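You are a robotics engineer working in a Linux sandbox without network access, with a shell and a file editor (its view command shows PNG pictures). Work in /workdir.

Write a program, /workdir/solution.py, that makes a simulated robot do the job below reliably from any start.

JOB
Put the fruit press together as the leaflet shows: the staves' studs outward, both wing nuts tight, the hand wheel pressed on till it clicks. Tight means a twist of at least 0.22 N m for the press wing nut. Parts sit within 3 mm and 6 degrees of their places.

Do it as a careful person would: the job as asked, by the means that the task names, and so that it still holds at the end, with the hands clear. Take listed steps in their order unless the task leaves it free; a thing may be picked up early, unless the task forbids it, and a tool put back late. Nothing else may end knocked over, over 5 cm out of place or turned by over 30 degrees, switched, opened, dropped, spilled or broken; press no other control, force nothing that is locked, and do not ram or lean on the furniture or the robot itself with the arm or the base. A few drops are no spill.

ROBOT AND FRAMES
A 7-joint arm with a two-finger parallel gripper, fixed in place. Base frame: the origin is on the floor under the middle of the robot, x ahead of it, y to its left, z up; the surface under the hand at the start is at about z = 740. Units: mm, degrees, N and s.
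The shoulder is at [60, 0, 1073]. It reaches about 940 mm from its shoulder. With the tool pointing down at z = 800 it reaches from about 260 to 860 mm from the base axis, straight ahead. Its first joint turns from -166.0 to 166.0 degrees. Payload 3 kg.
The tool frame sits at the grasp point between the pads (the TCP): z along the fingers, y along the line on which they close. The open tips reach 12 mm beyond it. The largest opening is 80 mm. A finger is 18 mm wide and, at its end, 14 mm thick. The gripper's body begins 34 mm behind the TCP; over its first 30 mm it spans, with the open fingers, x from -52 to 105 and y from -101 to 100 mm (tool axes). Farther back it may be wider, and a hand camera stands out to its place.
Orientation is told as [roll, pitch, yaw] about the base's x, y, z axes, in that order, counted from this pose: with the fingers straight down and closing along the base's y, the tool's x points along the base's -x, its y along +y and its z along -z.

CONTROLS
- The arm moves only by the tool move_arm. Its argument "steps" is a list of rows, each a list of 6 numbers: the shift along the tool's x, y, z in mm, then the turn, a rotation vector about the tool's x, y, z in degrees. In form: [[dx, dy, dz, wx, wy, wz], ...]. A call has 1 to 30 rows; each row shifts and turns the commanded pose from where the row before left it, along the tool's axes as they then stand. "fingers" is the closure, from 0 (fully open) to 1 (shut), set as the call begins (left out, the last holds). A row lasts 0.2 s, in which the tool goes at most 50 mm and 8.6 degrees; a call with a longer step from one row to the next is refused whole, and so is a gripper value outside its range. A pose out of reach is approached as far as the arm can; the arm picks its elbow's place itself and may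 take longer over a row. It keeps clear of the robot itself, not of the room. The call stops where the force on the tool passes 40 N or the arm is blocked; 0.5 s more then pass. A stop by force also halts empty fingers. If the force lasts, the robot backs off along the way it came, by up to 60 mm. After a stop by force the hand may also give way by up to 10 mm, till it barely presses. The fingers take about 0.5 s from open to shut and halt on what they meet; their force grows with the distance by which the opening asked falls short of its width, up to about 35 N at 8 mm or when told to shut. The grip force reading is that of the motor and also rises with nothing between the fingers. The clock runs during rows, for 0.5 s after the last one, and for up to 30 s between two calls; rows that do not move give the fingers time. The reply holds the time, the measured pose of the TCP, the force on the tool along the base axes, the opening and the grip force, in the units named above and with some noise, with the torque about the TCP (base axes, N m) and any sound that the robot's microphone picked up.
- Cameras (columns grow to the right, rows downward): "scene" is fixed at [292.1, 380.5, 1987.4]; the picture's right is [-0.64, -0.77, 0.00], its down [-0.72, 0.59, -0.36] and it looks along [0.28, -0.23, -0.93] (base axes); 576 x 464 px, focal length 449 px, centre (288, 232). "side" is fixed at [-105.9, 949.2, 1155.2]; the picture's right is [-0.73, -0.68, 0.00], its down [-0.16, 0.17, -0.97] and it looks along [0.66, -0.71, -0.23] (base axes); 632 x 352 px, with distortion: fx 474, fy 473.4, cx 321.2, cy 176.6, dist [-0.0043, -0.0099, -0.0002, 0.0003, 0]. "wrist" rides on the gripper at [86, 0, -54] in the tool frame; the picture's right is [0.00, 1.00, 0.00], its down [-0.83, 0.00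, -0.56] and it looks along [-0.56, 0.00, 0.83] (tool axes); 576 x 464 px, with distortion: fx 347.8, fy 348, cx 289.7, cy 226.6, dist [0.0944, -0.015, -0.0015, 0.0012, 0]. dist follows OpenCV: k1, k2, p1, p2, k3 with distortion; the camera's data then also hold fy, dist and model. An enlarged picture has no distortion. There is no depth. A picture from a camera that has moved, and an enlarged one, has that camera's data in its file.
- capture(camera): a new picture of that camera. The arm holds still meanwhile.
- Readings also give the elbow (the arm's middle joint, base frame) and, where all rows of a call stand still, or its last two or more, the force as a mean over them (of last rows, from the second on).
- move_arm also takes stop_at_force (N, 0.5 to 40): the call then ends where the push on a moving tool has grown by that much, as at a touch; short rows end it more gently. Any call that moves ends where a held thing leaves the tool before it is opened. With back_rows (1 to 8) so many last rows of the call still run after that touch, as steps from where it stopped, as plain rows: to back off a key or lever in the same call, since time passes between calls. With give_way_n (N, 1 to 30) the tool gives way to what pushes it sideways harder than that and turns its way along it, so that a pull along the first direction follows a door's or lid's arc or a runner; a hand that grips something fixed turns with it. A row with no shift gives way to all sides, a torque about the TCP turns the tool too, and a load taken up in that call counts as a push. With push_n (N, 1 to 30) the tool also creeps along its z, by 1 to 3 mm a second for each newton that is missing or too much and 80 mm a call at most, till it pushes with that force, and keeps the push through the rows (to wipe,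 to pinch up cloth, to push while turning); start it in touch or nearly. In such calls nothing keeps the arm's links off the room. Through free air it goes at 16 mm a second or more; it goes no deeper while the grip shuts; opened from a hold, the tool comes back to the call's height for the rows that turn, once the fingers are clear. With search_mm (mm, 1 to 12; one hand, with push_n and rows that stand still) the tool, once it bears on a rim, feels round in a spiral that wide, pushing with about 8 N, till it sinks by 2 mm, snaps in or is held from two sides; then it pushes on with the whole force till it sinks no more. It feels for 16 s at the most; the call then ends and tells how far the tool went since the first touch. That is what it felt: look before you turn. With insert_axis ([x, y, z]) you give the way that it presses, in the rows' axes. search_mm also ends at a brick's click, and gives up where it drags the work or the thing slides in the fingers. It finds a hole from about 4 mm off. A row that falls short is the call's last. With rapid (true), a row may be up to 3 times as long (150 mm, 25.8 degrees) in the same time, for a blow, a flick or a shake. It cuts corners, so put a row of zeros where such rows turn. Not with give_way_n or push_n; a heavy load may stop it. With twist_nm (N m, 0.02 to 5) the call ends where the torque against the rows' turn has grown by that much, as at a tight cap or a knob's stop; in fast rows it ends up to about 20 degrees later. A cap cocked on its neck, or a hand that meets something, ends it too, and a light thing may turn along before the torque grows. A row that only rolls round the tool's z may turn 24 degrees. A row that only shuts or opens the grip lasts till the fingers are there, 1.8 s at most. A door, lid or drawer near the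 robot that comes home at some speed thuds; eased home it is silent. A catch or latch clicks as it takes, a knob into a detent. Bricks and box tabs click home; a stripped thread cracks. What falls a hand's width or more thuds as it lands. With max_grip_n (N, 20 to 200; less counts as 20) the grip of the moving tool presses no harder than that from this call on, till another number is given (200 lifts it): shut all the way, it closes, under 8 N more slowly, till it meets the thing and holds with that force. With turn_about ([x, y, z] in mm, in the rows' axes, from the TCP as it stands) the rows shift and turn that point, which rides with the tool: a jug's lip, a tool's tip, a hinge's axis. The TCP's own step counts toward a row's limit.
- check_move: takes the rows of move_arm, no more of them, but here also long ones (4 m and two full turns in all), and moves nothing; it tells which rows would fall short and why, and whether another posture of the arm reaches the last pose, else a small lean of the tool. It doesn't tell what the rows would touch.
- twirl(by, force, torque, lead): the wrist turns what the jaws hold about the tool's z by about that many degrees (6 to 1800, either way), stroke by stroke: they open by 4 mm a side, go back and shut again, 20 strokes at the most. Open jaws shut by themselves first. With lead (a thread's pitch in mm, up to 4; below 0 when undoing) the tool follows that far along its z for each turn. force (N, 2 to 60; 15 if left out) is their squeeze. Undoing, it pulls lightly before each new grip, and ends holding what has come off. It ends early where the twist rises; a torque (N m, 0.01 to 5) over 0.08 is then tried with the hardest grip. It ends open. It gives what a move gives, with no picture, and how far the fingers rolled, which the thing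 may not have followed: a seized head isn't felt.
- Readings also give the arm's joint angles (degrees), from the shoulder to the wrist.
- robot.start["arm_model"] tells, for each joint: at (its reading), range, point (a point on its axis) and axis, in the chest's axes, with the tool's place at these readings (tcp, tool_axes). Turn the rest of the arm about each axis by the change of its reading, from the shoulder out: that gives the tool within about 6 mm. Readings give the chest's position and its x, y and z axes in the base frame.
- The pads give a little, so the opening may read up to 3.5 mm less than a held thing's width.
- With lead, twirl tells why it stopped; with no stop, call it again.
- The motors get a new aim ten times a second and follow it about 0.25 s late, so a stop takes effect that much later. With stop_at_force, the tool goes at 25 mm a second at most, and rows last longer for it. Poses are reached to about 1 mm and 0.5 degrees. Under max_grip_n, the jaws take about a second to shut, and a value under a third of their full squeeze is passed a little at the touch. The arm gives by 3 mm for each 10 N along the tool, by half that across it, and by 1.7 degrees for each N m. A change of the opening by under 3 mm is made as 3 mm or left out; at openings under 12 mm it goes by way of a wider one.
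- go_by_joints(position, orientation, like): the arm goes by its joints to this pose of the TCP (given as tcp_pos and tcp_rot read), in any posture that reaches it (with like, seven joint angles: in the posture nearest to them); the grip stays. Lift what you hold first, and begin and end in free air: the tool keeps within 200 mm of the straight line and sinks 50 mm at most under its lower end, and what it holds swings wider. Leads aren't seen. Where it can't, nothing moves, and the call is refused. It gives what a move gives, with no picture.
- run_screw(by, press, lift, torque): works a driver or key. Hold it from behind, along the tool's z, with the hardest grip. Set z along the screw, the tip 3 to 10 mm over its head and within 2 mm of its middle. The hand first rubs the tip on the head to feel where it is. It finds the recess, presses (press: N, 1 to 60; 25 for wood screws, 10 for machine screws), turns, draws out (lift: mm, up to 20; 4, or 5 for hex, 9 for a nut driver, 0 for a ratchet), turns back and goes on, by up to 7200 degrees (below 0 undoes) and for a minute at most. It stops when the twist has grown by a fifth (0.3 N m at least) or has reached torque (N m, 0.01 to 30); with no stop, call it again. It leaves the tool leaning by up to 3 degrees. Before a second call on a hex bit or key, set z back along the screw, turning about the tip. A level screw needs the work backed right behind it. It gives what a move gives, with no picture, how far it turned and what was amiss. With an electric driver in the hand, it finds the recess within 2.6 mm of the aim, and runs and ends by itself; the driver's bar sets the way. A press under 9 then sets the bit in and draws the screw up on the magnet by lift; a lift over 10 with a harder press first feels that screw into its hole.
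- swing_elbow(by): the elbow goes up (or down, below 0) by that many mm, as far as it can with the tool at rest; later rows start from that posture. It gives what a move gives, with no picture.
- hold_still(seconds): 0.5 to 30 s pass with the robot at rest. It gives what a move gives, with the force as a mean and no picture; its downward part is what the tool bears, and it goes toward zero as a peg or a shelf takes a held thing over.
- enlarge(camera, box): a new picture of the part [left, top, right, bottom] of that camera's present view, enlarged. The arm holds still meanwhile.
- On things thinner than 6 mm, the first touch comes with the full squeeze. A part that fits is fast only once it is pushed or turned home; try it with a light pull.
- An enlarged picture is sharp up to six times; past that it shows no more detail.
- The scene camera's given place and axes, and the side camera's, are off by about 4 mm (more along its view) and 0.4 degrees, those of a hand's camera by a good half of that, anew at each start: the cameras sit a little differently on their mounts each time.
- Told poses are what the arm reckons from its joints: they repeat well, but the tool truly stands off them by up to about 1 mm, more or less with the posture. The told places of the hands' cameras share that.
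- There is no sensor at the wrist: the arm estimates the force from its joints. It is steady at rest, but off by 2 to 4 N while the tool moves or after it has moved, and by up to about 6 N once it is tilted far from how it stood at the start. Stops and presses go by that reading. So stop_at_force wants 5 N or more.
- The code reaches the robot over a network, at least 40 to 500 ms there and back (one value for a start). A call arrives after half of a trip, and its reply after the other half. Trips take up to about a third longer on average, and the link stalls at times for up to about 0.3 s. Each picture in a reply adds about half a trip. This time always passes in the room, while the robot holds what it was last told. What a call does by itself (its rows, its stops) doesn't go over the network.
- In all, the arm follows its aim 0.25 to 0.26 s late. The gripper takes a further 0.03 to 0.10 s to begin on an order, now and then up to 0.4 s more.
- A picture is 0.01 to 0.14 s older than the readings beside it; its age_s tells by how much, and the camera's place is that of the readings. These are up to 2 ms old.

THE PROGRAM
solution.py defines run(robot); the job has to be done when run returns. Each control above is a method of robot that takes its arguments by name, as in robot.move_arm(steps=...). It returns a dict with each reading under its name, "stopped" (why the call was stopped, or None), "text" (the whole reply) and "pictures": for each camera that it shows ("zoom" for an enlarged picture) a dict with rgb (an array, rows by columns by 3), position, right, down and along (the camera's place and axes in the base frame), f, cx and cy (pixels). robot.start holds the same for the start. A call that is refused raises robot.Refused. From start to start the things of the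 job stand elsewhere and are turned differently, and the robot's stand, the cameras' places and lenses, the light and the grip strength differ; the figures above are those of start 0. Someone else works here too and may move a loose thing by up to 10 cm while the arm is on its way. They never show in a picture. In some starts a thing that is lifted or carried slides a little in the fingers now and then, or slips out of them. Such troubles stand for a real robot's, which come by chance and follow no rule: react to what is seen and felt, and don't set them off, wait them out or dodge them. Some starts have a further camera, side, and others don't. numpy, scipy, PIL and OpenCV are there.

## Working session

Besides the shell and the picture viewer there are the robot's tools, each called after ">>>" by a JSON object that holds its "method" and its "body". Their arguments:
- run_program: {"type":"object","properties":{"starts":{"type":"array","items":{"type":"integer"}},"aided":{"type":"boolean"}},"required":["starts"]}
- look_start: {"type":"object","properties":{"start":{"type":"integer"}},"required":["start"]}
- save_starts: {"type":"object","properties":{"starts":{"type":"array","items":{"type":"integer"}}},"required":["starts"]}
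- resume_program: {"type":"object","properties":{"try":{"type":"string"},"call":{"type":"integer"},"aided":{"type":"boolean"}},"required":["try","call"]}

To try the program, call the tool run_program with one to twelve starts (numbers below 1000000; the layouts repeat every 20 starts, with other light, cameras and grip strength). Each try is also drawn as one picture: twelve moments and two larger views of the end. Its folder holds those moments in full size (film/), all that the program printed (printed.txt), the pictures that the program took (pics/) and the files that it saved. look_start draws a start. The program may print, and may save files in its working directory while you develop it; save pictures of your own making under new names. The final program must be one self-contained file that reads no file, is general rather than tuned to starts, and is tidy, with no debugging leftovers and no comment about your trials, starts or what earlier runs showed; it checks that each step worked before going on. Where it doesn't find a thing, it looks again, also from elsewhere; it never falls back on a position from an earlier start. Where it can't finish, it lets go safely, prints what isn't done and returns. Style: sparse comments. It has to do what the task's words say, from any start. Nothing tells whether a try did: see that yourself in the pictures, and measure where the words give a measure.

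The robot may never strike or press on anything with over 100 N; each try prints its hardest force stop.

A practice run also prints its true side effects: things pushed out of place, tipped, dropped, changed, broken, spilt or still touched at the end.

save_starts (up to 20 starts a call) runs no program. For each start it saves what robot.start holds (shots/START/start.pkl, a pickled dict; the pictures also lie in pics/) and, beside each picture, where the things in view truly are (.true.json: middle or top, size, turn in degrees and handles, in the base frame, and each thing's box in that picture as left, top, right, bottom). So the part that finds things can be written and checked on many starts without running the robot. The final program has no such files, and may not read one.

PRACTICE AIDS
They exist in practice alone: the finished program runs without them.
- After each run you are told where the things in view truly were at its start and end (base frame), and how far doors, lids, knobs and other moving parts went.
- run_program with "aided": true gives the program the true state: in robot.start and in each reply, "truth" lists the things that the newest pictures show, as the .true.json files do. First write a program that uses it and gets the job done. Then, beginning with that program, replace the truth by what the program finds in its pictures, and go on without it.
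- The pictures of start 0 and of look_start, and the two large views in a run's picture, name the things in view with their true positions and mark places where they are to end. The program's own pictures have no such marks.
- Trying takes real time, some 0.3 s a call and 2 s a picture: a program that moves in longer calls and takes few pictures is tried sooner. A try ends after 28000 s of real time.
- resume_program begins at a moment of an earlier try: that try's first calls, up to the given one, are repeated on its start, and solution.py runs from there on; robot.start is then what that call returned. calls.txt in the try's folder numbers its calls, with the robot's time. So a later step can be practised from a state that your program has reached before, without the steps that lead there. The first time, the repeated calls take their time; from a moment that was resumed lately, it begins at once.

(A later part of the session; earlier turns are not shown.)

```bash
cd /workdir; cat dev/p3_arm.py dev/p5_world.py
```

```text
# ---------------------------------------------------------------- the arm

class Trouble(Exception):
    """The job can't go on."""


class Blocked(Trouble):
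    """A move can't be made as planned."""


class Slip(Trouble):
    """The held part has left the fingers."""


class Kinematics:
    def __init__(self, start):
        model = start["arm_model"]
        chest = pose(start["chest position"], np.array(start["chest axes"]).T)
        self.at = np.array(model["at"], float)
        self.low, self.high = np.array(model["range"], float).T
        self.points = apply(chest, model["point"])
        self.axes = unit(np.array(model["axis"]) @ chest[:3, :3].T)
        self.tool = chest @ pose(model["tcp"], np.array(model["tool_axes"]).T)
        self.cross = np.array([np.cross(np.eye(3), a) for a in self.axes])
        self.shoulder = self.points[0]

    def forward(self, q):
        """Tool poses, joint places and joint axes for rows of joint angles."""
        n = len(q)
        R, t = np.tile(np.eye(3), (n, 1, 1)), np.zeros((n, 3))
        points, axes = np.empty((n, 7, 3)), np.empty((n, 7, 3))
        a = np.radians(q - self.at)[:, :, None, None]
        steps = np.eye(3) + np.sin(a) * self.cross + (1 - np.cos(a)) * (self.cross @ self.cross)
        for i in range(7):
            points[:, i], axes[:, i] = R @ self.points[i] + t, R @ self.axes[i]
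            R = R @ steps[:, i]
            t = points[:, i] - R @ self.points[i]
        T = np.tile(np.eye(4), (n, 1, 1))
        T[:, :3, :3], T[:, :3, 3] = R, t
        return T @ self.tool, points, axes

    def solve(self, q, goals, rounds, ease=1.0, spin=0.0):
        ease, q, busy = np.reshape(ease, (-1, 1)), np.array(q, float), np.arange(len(q))
        left = np.zeros(len(q))
        for _ in range(rounds):
            T, points, axes = self.forward(q[busy])
            turns = Rotation.from_matrix(goals[busy, :3, :3] @ T[:, :3, :3].transpose(0, 2, 1)).as_rotvec()
            miss = np.hstack([(goals[busy, :3, 3] - T[:, :3, 3]) / 300, turns])
            J = ease * np.concatenate([np.cross(axes, T[:, None, :3, 3] - points) / 300, axes], axis=2)
            dq = np.degrees(ease * J @ np.linalg.solve(J.transpose(0, 2, 1) @ J + 1e-3 * np.eye(6), miss[..., None]))[..., 0]
            q[busy] = np.clip(q[busy] + dq / np.maximum(1, np.abs(dq).max(axis=1) / 25)[:, None], self.low - spin, self.high + spin)
            left[busy] = norm(miss)
            busy = busy[norm(miss) > 1e-3]
            if not len(busy):
                break
        return q, left < 3e-3

    def posture(self, goals, swivel=0):
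        """Elbow-up joint angles for tool poses, and whether they reach them with room to spare."""
        goals = np.asarray(goals)
        azimuth = heading((goals[:, :3, 3] - 200 * goals[:, :3, 2] - self.shoulder).T)
        q = np.tile([0, 15 + 0.7 * abs(swivel), swivel, 100 - abs(swivel) / 2, 0, 60, 0.0], (len(goals), 1))
        q[:, 0], q[:, 6] = azimuth, azimuth - heading(goals[:, :3, 1].T) + 90
        q, ok = self.solve(q, goals, 16, ease=(1, 1, 0.1, 1, 1, 1, 1), spin=np.eye(7)[6] * 720)
        middle = (self.low[6] + self.high[6]) / 2
        q[:, 6] = middle + wrap(q[:, 6] - middle)
        return q, ok & self.easy(q)

    def room(self, q):
        return np.minimum(q - self.low, self.high - q).min(-1)

    def easy(self, q):
        return (self.room(q) > 5) & (q[:, 3] > 32)

    def track(self, q, path):
        """The postures in which the arm follows a path, or None where it can't."""
        postures = []
        for T in path:
            (q,), (ok,) = self.solve(q[None], T[None], 8)
            if not ok:
                return None
            postures.append(q)
        return np.array(postures)

    def balls(self, q):
        """Centres of the ARM_BALLS for rows of joint angles."""
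        T, points, axes = self.forward(q)
        wrist, back, side = points[:, 4], axes[:, 4] * np.sign(((points[:, 3] - points[:, 4]) * axes[:, 4]).sum(1))[:, None], axes[:, 5]
        out = T[:, :3, 3] - 210 * T[:, :3, 2] - wrist
        return np.stack([wrist + back * b + side * s + out * o for b, s, o, _ in ARM_BALLS], axis=1)

    def strays(self, q, other):
        """How far apart the wrist and the forearm are in two postures."""
        return norm(np.subtract(*self.balls(np.array([q, other]))))[:5].max()


def tool_pose(reading):
    return pose(reading["tcp_pos"], Rotation.from_euler("xyz", reading["tcp_rot"], degrees=True).as_matrix() @ DOWN)


class Arm:
    """Moves the tool by poses in the base frame, always from where it is measured to be."""

    def __init__(self, robot):
        self.robot = robot
        self.kin, self.width, self.heard = Kinematics(robot.start), None, []
        self.note(robot.start)

    def note(self, reply):
        self.reply, self.pose, self.opening = reply, tool_pose(reply), reply["opening"]
        self.q, self.force = np.array(reply["joint angles"], float), np.array(reply["force"], float)
        self.heard += [line for line in reply["text"].splitlines() if line.startswith("heard")]
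        if self.width and self.opening < self.width - min(3.5, 0.6 * self.width):
            self.width = None
            raise Slip("a part slipped")
        self.stopped = bool(reply["stopped"])
        return not self.stopped and "out of reach" not in reply["text"]

    def follow(self, path, opening=None, **options):
        """Runs through the poses, a row each, and tells whether the last one was reached."""
        if opening is not None:
            options["fingers"] = float(np.clip(1 - opening / 80, 0, 1))
        steps = [inv(A) @ B for A, B in zip([self.pose, *path], path)]
        rows = [[float(v) for v in (*step[:3, 3], *rotvec(step[:3, :3]))] for step in steps]
        return all(self.note(self.robot.move_arm(steps=rows[i:i + 30], **options)) for i in range(0, len(rows), 30))

    def through(self, poses, step=49.0, **options):
        return self.follow([T for A, B in zip([self.pose, *poses], poses) for T in line(A, B, step, 8.5)], **options)

    def shift(self, by, step=49.0, **options):
        return self.through([moved(self.pose, by)], step, **options)

    def home_in(self, T, tip):
        """Brings the tool to T, and then a point that rides with it exactly over its place, sinking with each correction."""
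        self.through([moved(T, Z * 2)], step=12)
        for lift in (1, 0):
            miss = apply(T, tip) - apply(self.pose, tip)
            say("home", miss, gap(self.pose, T)[1]) #dev
            if norm(miss[:2]) < 0.4:
                break
            self.shift(miss + Z * lift)

    def roll(self, by):
        """Turns the tool about its z axis."""
        n = int(abs(by) / 23) + 1
        return self.note(self.robot.move_arm(steps=[[0, 0, 0, 0, 0, float(by / n)]] * n))

    def rolled(self, centre):
        return heading((inv(centre) @ self.pose)[:, 0])

    def jump(self, T, q):
        angles = Rotation.from_matrix(T[:3, :3] @ DOWN).as_euler("xyz", degrees=True)
        try:
            return self.note(self.robot.go_by_joints(position=T[:3, 3].tolist(), orientation=angles.tolist(), like=q.tolist()))
        except self.robot.Refused:
            return False

    def travel(self, T, q):
        """Goes by the joints, in legs so nearly straight that the arm takes no other way."""
        tools = self.kin.forward(np.linspace(self.q, q, 9))[0]
        places = tools[:, :3, 3]
        if norm(places - np.linspace(places[0], places[-1], 9)).max() > 150 or places[:, 2].min() < places[[0, -1], 2].min() - 35:
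            return self.travel(tools[4], (self.q + q) / 2) and self.travel(T, q)
        return self.jump(T, q)

    def grip(self, opening):
        """Sets the fingers; a stop by force halts them, so it is then asked again."""
        self.width = None
        if not any(self.follow([self.pose], opening, max_grip_n=60) for _ in range(4)):
            raise Blocked("the fingers are held up")
# ---------------------------------------------------------------- what stands where

UPRIGHT = np.eye(4)
ON_TABLE, ANYHOW = (12, 12, 1.5, 0.3, 0.3, 10), (12, 12, 12, 15, 15, 15)


def lying(length, height, roll=0):
    return pose((0, length / 2, height)) @ turn(X * 90) @ turn(Z * roll)


class Kind:
    """rests lists the poses in which it may be found, each with the turn after which it looks the same.

    least and near are the matches that count as a find from afar and from close by; rolls are turns in which it may come to rest."""

    def __init__(self, name, shape, count, rests, doubt=ON_TABLE, least=0.4, near=0.3, rolls=(0,)):
        self.name, self.shape, self.count, self.rests, self.rolls = name, shape, count, rests, [turn(Z * roll) for roll in rolls]
        self.doubt, self.least, self.near = doubt, least, near


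press = Kind("press", PRESS, 1, [(UPRIGHT, 360)])
leaflet = Kind("leaflet", LEAFLET, 1, [])
basket = Kind("basket", BASKET, 1, [])
rack = Kind("rack", RACK, 1, [(UPRIGHT, 360)], least=0.33)
sleeve = Kind("sleeve", SLEEVE, 2, [(pose(Z * 4), 1), (lying(125, 11), 180)], (12, 12, 6, 4, 4, 10), 0.33)
yoke = Kind("yoke", YOKE, 1, [(UPRIGHT, 180)])
ring = Kind("ring", RING, 1, [(UPRIGHT, 45)], least=0.45)
hoop = Kind("hoop", HOOP, 1, [(UPRIGHT, 180)])
wheel = Kind("hand wheel", WHEEL, 1, [(UPRIGHT, 90)], least=0.33)
stave = Kind("stave", STAVE, 8, [(lying(100, z), 180) for z in (6, 20, 31)] + [(lying(100, 18, 90), 180), (pose(Z * 3), 180)], ANYHOW, 0.33, 0.42)
nut = Kind("wing nut", NUT, 2, [(lying(25, 9), 360), (UPRIGHT, 180)], (8, 8, 4, 10, 10, 10), 0.33, rolls=(0, 16, -16))
LOOSE = [sleeve, yoke, ring, hoop, wheel, stave, nut]


class Thing:
    def __init__(self, kind, T):
        self.kind, self.shape, self.T = kind, kind.shape, T
        self.placed = self.known = False
        self.views, self.failed, self.trail = [], [], []

    @property
    def centre(self):
        return apply(self.T, self.shape.centre)

    @property
    def rest(self):
        """The pose to grip it by: a nut that has rolled onto one wing is taken as if it lay level, but lower down."""
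        if self.kind is not nut or abs(self.T[2, 2]) > 0.5:
            return self.T
        roll = np.degrees(np.arctan(self.T[2, 0] / self.T[2, 1]))
        return moved(self.T @ turn(Z * -roll), Z * -min(1.8, abs(roll) / 8))


def stud_sign(T, views, others):
    """Up to 1 if brass shows where a stave's stud should be, down to -1 if it doesn't, and 0 if that place is hidden."""
    points, brass = apply(T, block((-3, 0, 3), (7, 8.2), (71.5, 74, 76))), []
    for view in views:
        shown = view.shows(points) & ~STAVE.hides(T, points, view.eye, STAVE.tinted)
        for shape, place in others:
            shown &= ~shape.hides(place, points, view.eye)
        u, v = view.project(points[shown])[0].round().astype(int).T
        brass += list(view.camera.tinted(view.rgb[v, u], "brass"))
    return np.clip(3 * np.sum(brass) - len(brass), -len(brass), len(brass)) / max(len(brass), 14)


class World:
    def __init__(self, table):
        self.table = table
        self.things = []

    def all(self, kind):
        return [t for t in self.things if t.kind is kind]

    def loose(self):
        return [t for t in self.things if t.kind in LOOSE and not t.placed]

    @contextlib.contextmanager
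    def supposing(self, gone, added=()):
        real = self.things
        self.things = [t for t in real if t not in gone] + list(added)
        try:
            yield
        finally:
            self.things = real

    def around(self, point, reach, *leave):
        return [t for t in self.things if t not in leave and norm(t.centre - point) < reach + t.shape.radius]

    def screens(self, point, *leave):
        return [(t.shape, t.T) for t in self.around(point, 220, *leave) if t.kind not in (leaflet, basket)]

    def taken(self, shape, T):
        """Whether a pose sinks into the table or into something already known."""
        points = apply(T, shape.sparse)
        shared = points[:, 2] < self.table - 5
        for other in self.around(apply(T, shape.centre), shape.radius):
            local = apply(inv(other.T), points)
            shared |= within(other.shape.solids, local, -1.5)
            if other.kind is leaflet:
                shared |= (local[:, 0] > 0) & (np.abs(local[:, 1]) < 205)
        return shared.mean() > 0.33

    def seek(self, kind, views, middle, reach):
        """Adds the things of a kind that are missing and show in the views."""
        middle, shape = np.array([*middle[:2], self.table]), kind.shape
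        while wanted := kind.count - len(self.all(kind)):
            known = [apply(t.T, (s.corners - s.centre) * (1.12 if t.kind is basket else 1) + s.centre)
                     for t in self.things if t.kind in (kind, basket, leaflet, yoke) for s in t.shape.solids]
            guesses = [g for rest, period in kind.rests for g in search(shape, rest, views, middle, reach, 2 * wanted + 3, (0, period), known)]
            found = []
            for score, T in sorted(guesses, key=lambda g: -g[0])[:6 * wanted + 6]:
                centre = apply(T, shape.centre)
                if score < 0.25 or self.taken(shape, T) or any(q > 0.55 and norm(apply(F, shape.centre) - centre) < 15 for q, F in found):
                    continue
                T, quality = fit(shape, T, views, kind.doubt, (9, 6, 3, 1.5, 1), self.screens(centre))
                found.append((quality, T))
            best = max([q for q, _ in found if q > kind.least], default=1)
            for quality, T in sorted(found, key=lambda f: -f[0]):
                if quality > max(kind.least, 0.75 * best) and len(self.all(kind)) < kind.count and not self.taken(shape, T):
                    self.things.append(Thing(kind, T))
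                    self.things[-1].q = quality #dev
            if kind.count - len(self.all(kind)) == wanted:
                return

    def refit(self, thing, view):
        """Follows a thing into a new view; tells whether it is still there."""
        shape, others = thing.shape, self.screens(thing.centre, thing)
        doubt = np.array(thing.kind.doubt) * (0.4, 0.4, 0.25, 0.4, 0.4, 0.4)
        T, quality = max((fit(shape, thing.T @ roll, [view], doubt, (9, 6, 4, 2, 1), others) for roll in thing.kind.rolls), key=lambda f: f[1])
        say("refit", thing.kind.name, "%.2f" % quality, apply(T, shape.centre) - thing.centre, gap(T, thing.T)[1]) #dev
        if quality < thing.kind.near:
            return False
        thing.views = thing.views[-2:] * bool(norm(apply(T, shape.centre) - thing.centre) < 5) + [view]
        thing.T = fit(shape, T, thing.views, doubt, (1.5, 0.8), others)[0]
        if thing.kind is stave:
            self.orient(thing, others)
        thing.known = True
        self.settle(thing, view.eye)
        return True

    def settle(self, thing, eye):
        """Moves a thing along the line of sight onto the table if it all but touches it, and out of the press and the rack."""
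        ray, cloud = (eye - thing.centre) / (eye - thing.centre)[2], apply(thing.T, thing.shape.cloud)
        height = cloud[:, 2].min() - self.table
        for lift in np.arange(10.0) - height * (height < 3):
            if not any(within(t.shape.solids, apply(inv(t.T), cloud + ray * lift), 1.2).any() for t in self.all(press) + self.all(rack) if t is not thing):
                break
        else:
            lift = -height * (height < 3)
        thing.T = moved(thing.T, ray * lift)

    def orient(self, thing, others):
        """Tells a stave's top by its bevel, and its front by the stud."""
        trials = []
        for flip, bonus in (((0, 0, 0), 0.05 * thing.known), (X * 180, 0), (Y * 180, 0), (Z * 180, 0)):
            T, quality = fit(STAVE, thing.T @ pose(Z * 50, rot(flip)) @ pose(Z * -50), thing.views, ANYHOW, (2, 1, 0.6), others)
            sunk = max(0, self.table - 1 - apply(T, STAVE.hull.corners)[:, 2].min())
            trials.append((quality + bonus + 0.35 * stud_sign(T, thing.views, others) - 0.03 * sunk - 0.08 * (T[2, 2] < -0.95), T))
        thing.T = max(trials, key=lambda t: t[0])[1]
        say('orient', np.array([t[0] for t in trials]) * 100, stud_sign(thing.T, thing.views, others)) #dev

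    def seek_backdrop(self, kind, views):
        """The leaflet and the basket face the same way as the press."""
        base = self.all(press)[0].T
        facing = heading(base[:, 0])
        guesses = search(kind.shape, UPRIGHT, views, base[:3, 3], 700, 20, (facing - 12, facing + 14), eye=(-400, 0, 500))
        for score, T in guesses:
            if score > 0.2 and apply(inv(base), T[:3, 3])[0] > 120 and not self.taken(kind.shape, T):
                self.things.append(Thing(kind, T))
                self.things[-1].q = score #dev
                return
```

```bash
cd /workdir; cat dev/p6_plan.py
```

```text
# ---------------------------------------------------------------- grips and free ways

PLAY = 5.5
FINGER_POINTS = np.vstack([Shape(hand(0)[:1], step=4).cloud, hand(0)[0]])
BODY_POINTS = np.vstack([Shape([s], step=7).cloud for s in hand(0)[2:5]])
FLANGE_POINTS = Shape(hand(0)[5:], step=10).cloud
BALL_POINTS = np.multiply.outer([ball[3] for ball in ARM_BALLS], np.vstack(
    [circle(np.sin(a), -np.cos(a), int(1 + 23 * np.sin(a))) for a in np.radians(range(0, 91, 15))]))
PAD_POINTS = np.array([(x, 0, z) for x in np.arange(-8.25, 9, 1.5) for z in np.arange(-7.25, 12, 1.5)])


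def finger_points(*openings):
    one = np.vstack([FINGER_POINTS + Y * opening / 2 for opening in openings])
    return np.vstack([one, one * (1, -1, 1)])


def carry(poses, points):
    return np.float32(points) @ np.float32(poses[:, :3, :3].transpose(0, 2, 1)) + np.float32(poses[:, None, :3, 3])


def aimed(eye, target, spin):
    z = unit(target - eye)
    x = unit(np.cross(toward(spin), z))
    return pose(eye, np.column_stack([x, np.cross(z, x), z]))


def slant_cost(tools):
    return (np.degrees(np.arccos(np.clip(-tools[..., 2, 2], -1, 1))) / 48) ** 3


class Grip:
    """The tool's pose on a part. Only final grips may set it into the press; some can only drag it."""

    def __init__(self, G, width, cost, final, lifts):
        self.G, self.width, self.cost, self.final, self.lifts = G, width, cost, final, lifts
        self.opening = max(width + 2 * PLAY, 16)


def pinches(shape, width, axis, side, spots, leans, turns=1, final=False, lifts=True, cost=0.0):
    """Grips that close along axis and come from side, leaning about the axis, the fingers' lowest corner level with a spot."""
    grips, axis, side = [], np.array(axis, float), np.array(side, float)
    for spot, lean, flip in itertools.product(spots, leans, (1, -1)):
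        z = rot(axis * lean) @ -side
        R = np.column_stack([np.cross(axis * flip, z), axis * flip, z])
        corner = R @ (-9 * np.sign(np.round(R[:, 0] @ side, 6)), 0, 12)
        G = pose(spot - 0.55 * corner - 0.45 * side * (corner @ side), R)
        pads = [within(shape.solids, apply(G, PAD_POINTS + Y * s * (width / 2 - 0.3) + off)).sum() * 2.25 for s in (1, -1) for off in (X * 2, X * -2, Z * -2)]
        if min(pads) > 8 and not within(shape.solids, apply(G, finger_points(width + 0.8)[::2])).any():
            unseen = apply(inv(G), shape.centre)[0] > 60
            grips += [Grip(turn(Z * 360 * k / turns) @ G, width, cost + 120 / min(pads) + 3 * unseen, final, lifts) for k in range(turns)]
    return grips


def all_grips():
    leans, few = range(-60, 61, 10), range(-40, 41, 10)
    out = toward(22.5)
    return {
        stave: [g for s in (1, -1) for g in
                pinches(STAVE, 36, X, Y * s, [(0, -s * y, z) for y in (0.5, 3, 5.5) for z in (10, 22, 36, 50, 64, 76, 88)], leans)
                + pinches(STAVE, 9, Y, X * s, [(-s * 2, 0, z) for z in (15, 35, 55, 87)], leans)
                + pinches(STAVE, 36, X, Z * s, [(0, 0, 50 + s * 32)], leans)]
        + pinches(STAVE, 9, Y, Z, [(0, 0, 79.5)], few, final=True),
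        nut: [g for s in (1, -1) for g in pinches(NUT, 43, X, Y * s, [(0, -s * y, z) for y in (5.5, 7.7) for z in (15, 18)], range(-55, 56, 5))]
        + pinches(NUT, 43, X, Z, [(0, 0, 13.5)], [0], final=True),
        ring: pinches(RING, 16.85, out, Z, [57.2 * out + Z * 12.5], few, 8, True),
        hoop: pinches(HOOP, 7.6, Y, Z, [(83, 0, 2.5)], few, 2, True) + pinches(HOOP, 3.8, out, Z, [64.4 * out + Z * 3], few, 8, cost=1),
        sleeve: pinches(SLEEVE, 22, X, Z, [(0, 0, 116)], range(0, 41, 10), 24, True)
        + pinches(SLEEVE, 22, X, Z, [(0, 0, 105)], range(0, 51, 10), 24, cost=1)
        + pinches(SLEEVE, 22, X, Y, [(0, -8, z) for z in (65, 85, 105)], range(-50, 51, 25), 24, cost=1),
        yoke: pinches(YOKE, 9, X, Z, [(0, 0, 82.5)], range(-50, 51, 10), 2, True)
        + pinches(YOKE, 9, Y, Z, [(0, 0, 82.5)], range(-50, 51, 10), 2, True, cost=2)
        + pinches(YOKE, 26, Y, Z, [(x, 0, 24) for x in (70, 95, 118)], leans, 2, lifts=False),
        wheel: pinches(WHEEL, 24.6, X, Z, [(0, 0, 9)], few, 4, True)
        + pinches(WHEEL, 9, unit(X + Y), Z, [40.3 * unit(X + Y) + Z * 1.5], few, 4, cost=1),
    }


class Relief:
    """The height of everything on the table, on a grid."""
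    CELL = 1.5

    def __init__(self, world, *leave):
        centres = np.array([t.centre[:2] for t in world.things])
        self.low = centres.min(0) - 300
        self.maps = {0: np.full(((np.ptp(centres, axis=0) + 600) / self.CELL).astype(int), world.table, np.float32)}
        for thing in world.things:
            for solid in thing.shape.solids if thing not in leave else ():
                self.stamp(solid, thing.T, 14 if thing.kind in (leaflet, basket) else 0)

    def stamp(self, solid, T, pad):
        corners = apply(T, solid.corners)[:, :2] - self.low
        (i0, j0), (i1, j1) = (np.int32((corners.min(0) - pad) / self.CELL), np.int32((corners.max(0) + pad) / self.CELL) + 2)
        x, y = (self.low[k] + self.CELL * np.arange(*ends) for k, ends in enumerate(((i0, i1), (j0, j1))))
        top, bottom = np.full((len(x), len(y)), np.inf), np.full((len(x), len(y)), -np.inf)
        for a, b, c, d in solid.planes @ inv(T):
            z = -(a * x[:, None] + b * y + d - pad) / (c if abs(c) > 1e-6 else 1e-6)
            top, bottom = (np.minimum(top, z), bottom) if c > -1e-6 else (top, np.maximum(bottom, z))
        patch = self.maps[0][i0:i1, j0:j1]
        np.maximum(patch, np.where(top > bottom, top, -np.inf), out=patch, casting="unsafe")

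    def above(self, points, margin):
        """How high points are over the highest thing within a margin of them."""
        n = round(margin / self.CELL)
        if n not in self.maps:
            self.maps[n] = cv2.dilate(self.maps[0], cv2.getStructuringElement(cv2.MORPH_ELLIPSE if 1 < n < 9 else cv2.MORPH_RECT, (2 * n + 1,) * 2))
        i, j = (np.clip((points[..., k] - self.low[k]) / self.CELL + 0.5, 0, self.maps[0].shape[k] - 1).astype(int) for k in (0, 1))
        return points[..., 2] - self.maps[n][i, j]

    def gaps(self, poses, points, *margins):
        """Per margin and pose, the least height of points that ride with the pose."""
        chunks = (carry(poses[i:i + 60], points) for i in range(0, len(poses), 60))
        return np.hstack([[self.above(chunk, m).min(1) for m in margins] for chunk in chunks])


class Move:
    """A grip, where the tool takes the part, and the pose that the part is brought to."""

    def __init__(self, grip, tool, q, cost, goal=None):
        self.grip, self.tool, self.q, self.cost = grip, tool, q, cost
        self.goal, self.goal_q = goal, None


class Planner:
    def __init__(self, world, arm):
        self.world, self.arm, self.kin = world, arm, arm.kin
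        self.grips = all_grips()

    def arm_gaps(self, relief, tools, q, margin):
        balls = (np.float32(self.kin.balls(q))[:, :, None] + np.float32(BALL_POINTS)).reshape(len(q), -1, 3)
        return np.minimum(relief.above(balls, margin).min(1), relief.gaps(tools, FLANGE_POINTS, margin)[0])

    def costs(self, relief, tools, openings, start=None):
        """A cost for the cramp at each tool pose, infinite where it can't be taken, and the postures: fresh ones, or those that follow from start."""
        tools = np.reshape(tools, (-1, 4, 4))
        cost, q = np.where(tools[:, 2, 2] < -0.3, 0.0, np.inf), np.zeros((len(tools), 7))
        groups = [(finger_points(o), np.isclose(openings, o), 1.5, 0.8, 4.5) for o in np.unique(openings)]
        for points, chosen, margin, height, wide in groups + [(BODY_POINTS, True, 4.5, 2.5, 12)]:
            index = np.flatnonzero(np.isfinite(cost) & chosen)
            if len(index):
                tight, loose = relief.gaps(tools[index], points, margin, wide)
                cost[index] += np.where(tight < height, np.inf, 2.0 * (loose < height) + 0.6 * np.maximum(0, 2.5 * height - tight))
        index, by_hand, cost = np.flatnonzero(np.isfinite(cost)), cost + slant_cost(tools), np.full(len(tools), np.inf)
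        for swivel in (0, -55, 55) if start is None else (0,):
            if len(index):
                found, ok = self.kin.posture(tools[index], swivel) if start is None else self.kin.solve(start[index], tools[index], 8)
                ok &= self.kin.easy(found)
                tight = self.arm_gaps(relief, tools[index], found, 8)
                strain = np.maximum(0, np.abs(found[:, 3] - 92) - 47) / 8 + np.maximum(0, 20 - self.kin.room(found)) / 8 + abs(swivel) / 14
                strain += 2 * (self.arm_gaps(relief, tools[index], found, 18) < 14)
                good = ok & (tight > 7)
                cost[index[good]], q[index[good]] = by_hand[index[good]] + strain[good], found[good]
                index = index[~good & (ok | bool(swivel))]
        return cost, q

    def bumps(self, thing, slide):
        points = apply(slide @ thing.T, thing.shape.cloud) + Z
        return any(within(t.shape.solids, apply(inv(t.T), points), 1.5).any() for t in self.world.around(thing.centre, 150, thing))

    def takes(self, thing):
        """The ways to take hold of a thing where it lies, cheapest first."""
        relief, others = Relief(self.world), Relief(self.world, thing)
        grips, tools, extra = [], [], []
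        for grip in self.grips[thing.kind]:
            tool = thing.rest @ grip.G
            slope = 90 - angle_between(tool[:3, 1], Z)
            if tool[2, 2] < -0.3 and abs(slope) < 35:
                grips, tools, extra = grips + [grip], tools + [tool], extra + [grip.cost]
                if abs(slope) > 3 and not grip.final:
                    pivot = apply(tool, (0, -np.sign(slope) * grip.width / 2, 9))
                    level = about(pivot, align(tool[:3, 1], tool[:3, 1] * (1, 1, 0))) @ tool
                    grips, tools, extra = grips + [grip], tools + [level], extra + [grip.cost + 0.5 + abs(slope) / 8]
        if not grips:
            return []
        cost, q = self.costs(relief, tools, [g.opening for g in grips])
        cost += extra + np.abs(q - self.arm.q).max(1) / 80
        for failed in thing.failed:
            cost += [6 / (1 + norm(np.divide(gap(failed, tool), (15, 15))) ** 2) for tool in tools]
        moves = []
        for i in np.argsort(cost)[:np.isfinite(cost).sum()]:
            if others.gaps(tools[i][None], finger_points(grips[i].width + 2), 0)[0, 0] > 0.3:
                moves.append(Move(grips[i], tools[i], q[i], cost[i]))
        return moves

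    def retake(self, thing, move, before):
        """The move's tool pose now that the thing is better known, or None if the move no longer fits."""
        shift, swing = gap(thing.rest @ pose(thing.shape.centre), before @ pose(thing.shape.centre))
        if shift > 12 or swing > 12 and thing.kind is not sleeve:
            return None
        spot = apply(move.tool, Z * 5)
        change = thing.rest @ inv(before)
        tool = moved(move.tool, apply(change, spot) - spot) if thing.kind is sleeve else change @ move.tool
        tools = np.array([moved(tool, Z * lift) for lift in (0, 0.7, 1.4, 2.1)])
        cost = self.costs(Relief(self.world), tools, [move.grip.opening] * 4, np.array([move.q] * 4))[0]
        return tools[np.isfinite(cost).argmax()] if np.isfinite(cost).any() else None

    def lifts(self, thing):
        """The takes that can lift a thing: none if something lies over it."""
        points, world = apply(thing.T, thing.shape.cloud), self.world
        below = [t for t in world.things if t not in world.loose() and thing.centre[2] > world.table + 50]
        covered = (Relief(world, thing, *below).above(points[points[:, 2] > np.percentile(points[:, 2], 20)], 0) < -6).sum() > 6
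        return [] if covered else [m for m in self.takes(thing) if m.grip.lifts]

    def effort(self, thing):
        return min([m.cost + 4 * (not m.grip.final) for m in self.lifts(thing)], default=99) - 3 * thing.known + 2 * len(thing.failed)

    def hindrances(self, thing, plan):
        """The fewest loose neighbours that have to go before a plan is found for a thing."""
        def works(gone):
            with self.world.supposing(gone):
                return plan(thing)

        near = [t for t in self.world.around(thing.centre, 220, thing) if t in self.world.loose()]
        if not near or not works(near):
            return []
        gone = list(near)
        for other in sorted(near, key=lambda t: -self.effort(t) - 5 * (t.kind is not stave) - norm(t.centre - thing.centre) / 20):
            if works([t for t in gone if t is not other]):
                gone.remove(other)
        return gone[::-1]

    def relay(self, thing, moves, places=None):
        """A move that sets the thing upright at a free spot, fit to go on to one of the places, or else one that gets it nearer to that."""
        spots, relief = self.free_spots(thing, 4) if moves else [], Relief(self.world, thing)
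        leans = (0, 12, -12, 22, -22) if thing.kind is nut else (0,)
        options = [[(turn(X * lean), abs(lean) / 10) for lean in leans]]
        if thing.kind is stave:
            options.append([(turn(X * 90), 0), (turn(X * -90), 0)])
        if thing.T[2, 2] < 0.95:
            options.append([(pose(R=thing.T[:3, :3]), 0)])
        for rests in options if spots else ():
            goals, extra = [], []
            for (rest, price), (spot, cost), yaw in itertools.product(rests, spots, range(0, 360, 45)):
                lift = -apply(rest, thing.shape.centre) * (1, 1, 0) - Z * apply(rest, thing.shape.hull.corners)[:, 2].min()
                goals, extra = goals + [flat(*spot, yaw) @ moved(rest, lift)], extra + [price + cost]
            if places is not None and thing.kind is stave and rests is options[0]:
                finals = np.array([g.G for g in self.grips[stave] if g.final])
                onward = self.costs(relief, places[0] @ finals, [20] * len(finals))[0]
                extra += np.array([(onward + self.costs(relief, goal @ finals, [20] * len(finals))[0]).min() for goal in goals])
            tight, loose = relief.gaps(np.array(goals), thing.shape.sparse, 25, 60)
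            if move := self.bring(thing, moves, goals, np.where(tight < -1, np.inf, np.array(extra) + 3 * (loose < -1))):
                return move

    def touches(self, thing):
        """Tool poses in which the shut fingertips rest on a lying thing, with their costs."""
        own, tips = Relief(self.world, *[t for t in self.world.things if t is not thing]), finger_points(0)
        spots = apply(thing.T, {stave: [(x, 0, z) for x in (0, -11, 11) for z in (50, 30, 70, 12, 88)],
                                yoke: circle(40, 12, 12)}.get(thing.kind, [thing.shape.centre]))
        out, tools, extra = heading(thing.centre - self.kin.shoulder), [], []
        sides = [(0, 0)] + [(lean, side) for lean in (12, 20, 27, 34, 41) for side in (0, 20, -20, 45, -45, 75, -75, 120, -120)]
        for (lean, side), spin in itertools.product(sides, range(0, 360, 45)):
            R = rot(Z * (out + side)) @ rot(Y * -lean) @ rot(Z * spin) @ DOWN
            heights = tips @ R[2]
            toe = R @ tips[heights < heights.min() + 0.3].mean(0)
            tools += [pose(spot - toe, R) for spot in spots]
            extra += [norm(spot - thing.centre) / 20 + spin % 90 / 45 for spot in spots]
        tools = np.array(tools)
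        tools[:, 2, 3] -= own.gaps(tools, tips[tips[:, 2] > 0], 0)[0]
        cost, q = self.costs(Relief(self.world, thing), tools, [0] * len(tools))
        return [Move(None, tools[i], q[i], cost[i] + extra[i]) for i in np.flatnonzero(np.isfinite(cost))]

    def lure(self, thing):
        """A function of a thing's shift and turn: how far it then is from where it could be lifted off the bare table."""
        relief, rest = Relief(self.world, *self.world.loose()), thing.rest
        if thing.kind is stave and abs(rest[2, 1]) > 0.6:
            rest = about(thing.centre, align(rest[:3, 1], Z * rest[2, 1])) @ rest
        grips = [g for g in self.grips[thing.kind] if g.lifts and (rest @ g.G)[2, 2] < -0.5 and abs((rest @ g.G)[2, 1]) < 0.3]
        grips = [grips[i] for i in np.random.default_rng(0).permutation(len(grips))[:40]]
        shifts = 20 * np.mgrid[-10.0:11, -10:11, :1].reshape(3, -1).T
        way, free = np.full((5, len(shifts)), 999.0), np.zeros((5, len(shifts)), bool)
        for k in range(5):
            turned = about(thing.centre, rot(Z * 25 * (k - 2))) @ rest
            cloud = apply(turned, thing.shape.sparse)
            gaps = relief.above(cloud + shifts[:, None], 0)
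            free[k] = -gaps.min(1) < 2 + apply(thing.T, thing.shape.hull.corners)[:, 2].max() - cloud[:, 2].max()
            level = free[k] & (np.ptp((gaps - cloud[:, 2])[:, cloud[:, 2] < cloud[:, 2].min() + 7], axis=1) < 1)
            tools = [moved(turned, shift - Z * drop) @ g.G for shift, drop in zip(shifts[level], gaps[level].min(1)) for g in grips]
            counts = np.isfinite(self.costs(relief, tools, [g.opening for g in grips] * level.sum())[0]).reshape(level.sum(), len(grips)).sum(1)
            way[k, level] = np.where(counts, 80 / np.sqrt(counts + 0.1), 999)
        way, steps = way.reshape(5, 21, 21), -norm(np.mgrid[-1:2, -1:2, -1:2].T * (50, 20, 20)).T
        for _ in range(25):
            way = np.minimum(way, ndimage.grey_erosion(way, structure=steps) + 40 * ~free.reshape(way.shape))
        return lambda shift, yaw: ndimage.map_coordinates(way, [[yaw / 25 + 2], *(shift[:2, None] / 20 + 10)], order=1, mode="nearest")[0]

    def drag(self, thing, lure, gain=12):
        """A move that slides a thing, gripped or under the fingertips, by some gain toward where it can be lifted."""
        moves = self.takes(thing)
        if thing.kind is yoke or thing.centre[2] < self.world.table + 45:
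            moves += self.touches(thing)
        moves.sort(key=lambda m: m.cost)
        moves = moves[:40] + moves[40::1 + len(moves) // 80]
        tools, openings = np.array([m.tool for m in moves]), np.array([m.grip.width if m.grip else 0 for m in moves])
        relief, enough, found = Relief(self.world, thing), lure(Z * 0, 0) - gain, []
        for angle, rate in itertools.product(range(0, 360, 15) if moves else (), (0, 0.5, -0.5)):
            steps = [(toward(angle) * d, rate * d) for d in range(10, 101 if rate else 161, 10)]
            slides = [pose(shift) @ about(thing.centre, rot(Z * yaw)) for shift, yaw in steps]
            left = np.array([lure(shift, yaw) + sum(np.maximum(0, 60 - 2 * norm(place - thing.centre - shift)) for place in thing.trail) for shift, yaw in steps])
            left[:1 if gain > 0 else 3] = np.inf
            cramp, q = np.array([m.cost for m in moves]) + 3 * bool(rate), np.array([m.q for m in moves])
            for k, slide in enumerate(slides[:np.argmin([enough, *left])]):
                alive = np.flatnonzero(np.isfinite(cramp))
                if not len(alive) or self.bumps(thing, slide):
                    break
                cost, q[alive] = self.costs(relief, slide @ tools[alive], openings[alive], q[alive])
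                cramp[alive] += cost / 20
                if left[k] < enough and np.isfinite(cramp.min()):
                    found.append((cramp.min() + left[k] / 6, moves[cramp.argmin()], slide))
        start, best = thing.T, None
        for cost, move, slide in sorted(found, key=lambda f: f[0])[:12]:
            thing.T = slide @ start
            cost -= min(5, len(self.lifts(thing)) / 2)
            thing.T = start
            if best is None or cost < best.cost:
                best = Move(move.grip, move.tool, move.q, cost, slide @ start)
        return best

    def bring(self, thing, moves, goals, extra=0.0, hover=40.0):
        """The cheapest of the moves that can set the thing at one of the goals."""
        relief, goals = Relief(self.world, thing), np.array(goals)
        moves = [m for m in moves if ((goals @ m.grip.G)[:, 2, 2] < -0.3).any()]
        moves.sort(key=lambda m: m.cost + slant_cost(goals @ m.grip.G).min())
        batch = max(1, 400 // len(goals))
        for first in range(0, min(len(moves), 12 * batch), batch):
            some = moves[first:first + batch]
            tools = np.concatenate([goals @ m.grip.G for m in some])
            cost, q = self.costs(relief, tools, np.repeat([m.grip.opening for m in some], len(goals)))
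            cost += np.concatenate([m.cost + extra + np.abs(q[k * len(goals):(k + 1) * len(goals)] - m.q).max(1) / 80 for k, m in enumerate(some)])
            for i in np.argsort(cost)[:min(12, np.isfinite(cost).sum())]:
                move = some[i // len(goals)]
                lifted, over = moved(move.tool, Z * 25), moved(tools[i], Z * hover)
                ends = [self.kin.track(start, [end] * 2) for start, end in ((move.q, moved(lifted, Z * 20)), (q[i], over))]
                riders = apply(inv(move.grip.G), thing.shape.sparse)
                if all(end is not None for end in ends) and self.route(lifted, move.q, over, q[i], riders, relief):
                    move.goal, move.goal_q, move.cost = goals[i % len(goals)], q[i], cost[i]
                    return move

    def free_spots(self, thing, count):
        """Clear places on the table, among the things and within easy reach."""
        relief, base = Relief(self.world, thing), self.world.all(press)[0].T
        spots = apply(base, [(x, y, 0) for x in np.arange(*BENCH[0], 25) for y in np.arange(*BENCH[1], 25)])
        radius = norm((spots - self.kin.shoulder)[:, :2])
        room = sum(15 * (relief.above(spots, m) > -1) for m in range(15, 136, 15))
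        tall = sum(relief.above(spots, m) < -60 for m in (120, 150))
        edge = np.maximum(0, BENCH[0][0] + 50 - apply(inv(base), spots)[:, 0])
        cost = np.maximum(0, thing.shape.radius + 65 - room) / 8 + tall + edge / 25 + np.abs(radius - 500) / 100 + norm(spots - thing.centre) / 500
        cost[(room < 45) | (radius < 370) | (radius > 700)] = np.inf
        chosen = []
        while len(chosen) < count and np.isfinite(cost.min()):
            chosen.append((spots[cost.argmin()], cost.min()))
            cost[norm(spots - chosen[-1][0]) < 90] = np.inf
        return chosen

    def viewpoint(self, thing, distance, mount, wish=Z):
        """A tool pose and posture from which the camera sees a thing, from as near the wished side as the room allows."""
        relief, points = Relief(self.world), apply(thing.T, thing.shape.sparse[::6])
        screens, tools, extra = self.world.screens(thing.centre, thing), [], []
        for side in [Z] + [rot(Z * a) @ rot(Y * lean) @ Z for lean in (18, 36) for a in range(0, 360, 45)]:
            for far in (1, 1.4):
                eye = thing.centre + side * distance * far
                hidden = np.any([shape.hides(T, points, eye) for shape, T in screens] + [points[:, 0] * 0], axis=0).mean()
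                tools += [aimed(eye, thing.centre, spin) @ inv(mount) for spin in range(0, 360, 45)]
                extra += [angle_between(side, wish) / 18 + 10 * hidden + 6 * (far - 1)] * 8
        tools = np.array(tools)
        cost, q = self.costs(relief, tools, [40] * len(tools))
        cost += extra + np.abs(q - self.arm.q).max(1) / 50
        cost[relief.gaps(tools, np.vstack([finger_points(0, 80)[::5], BODY_POINTS[::5]]), 27)[0] < 30] = np.inf
        if not np.isfinite(cost.min()):
            raise Blocked(f"the {thing.kind.name} can't be looked at")
        return tools[cost.argmin()], q[cost.argmin()]

    def route(self, start, q_start, goal, q_goal, riders, relief, care=1.0):
        """The way to a goal, if there is one: poses up, poses across by the joints, the posture there, and poses straight down."""
        points = np.vstack([riders, BODY_POINTS[::2]])
        for level in np.arange(0, 420, 35) + min(start[2, 3], goal[2, 3]):
            (up, q_up), (down, q_down) = (self.rise(T, q, level) for T, q in ((start, q_start), (goal, q_goal)))
            tools = self.kin.forward(np.linspace(q_up, q_down, 60))[0]
            steps = np.cumsum([0] + [max(d / 44, a / 7.6) for d, a in map(gap, tools, tools[1:])])
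            shares = np.interp(np.linspace(0, steps[-1], int(steps[-1]) + 2), steps, np.linspace(0, 1, 60))
            qs = q_up + np.outer(shares, q_down - q_up)
            across = self.kin.forward(qs)[0]
            slanted = [T for leg in (up, down) for T in leg if norm(T[:2, 3] - leg[0][:2, 3]) > 1]
            if relief.gaps(across, points, 22).min() > 16 * care and self.arm_gaps(relief, across, qs, 26 * care).min() > 18 * care \
                    and (not slanted or relief.gaps(np.array(slanted), points, 18 * care).min() > 12 * care):
                return up[1:], list(across[1:-1]) + down[-1:], q_down, down[::-1]

    def rise(self, T, q, level):
        """Poses from T up to a level, giving way where the arm is stretched or folded, and the last posture."""
        path, q = [T], self.kin.solve(q[None], T[None], 8)[0][0]
        while path[-1][2, 3] < level - 3:
            inward = unit((self.kin.shoulder - path[-1][:3, 3]) * (1, 1, 0)) * np.sign(100 - q[3])
            for draw in (0, 12, 30):
                ahead = moved(path[-1], Z * min(35, level - path[-1][2, 3]) + inward * draw)
                found = self.kin.track(q, [ahead])
                if found is not None and (min(q[3], 36) < found[0, 3] < max(q[3], 152) or draw == 30):
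                    break
            if found is None:
                break
            path, q = path + [ahead], found[0]
        return path, q
```

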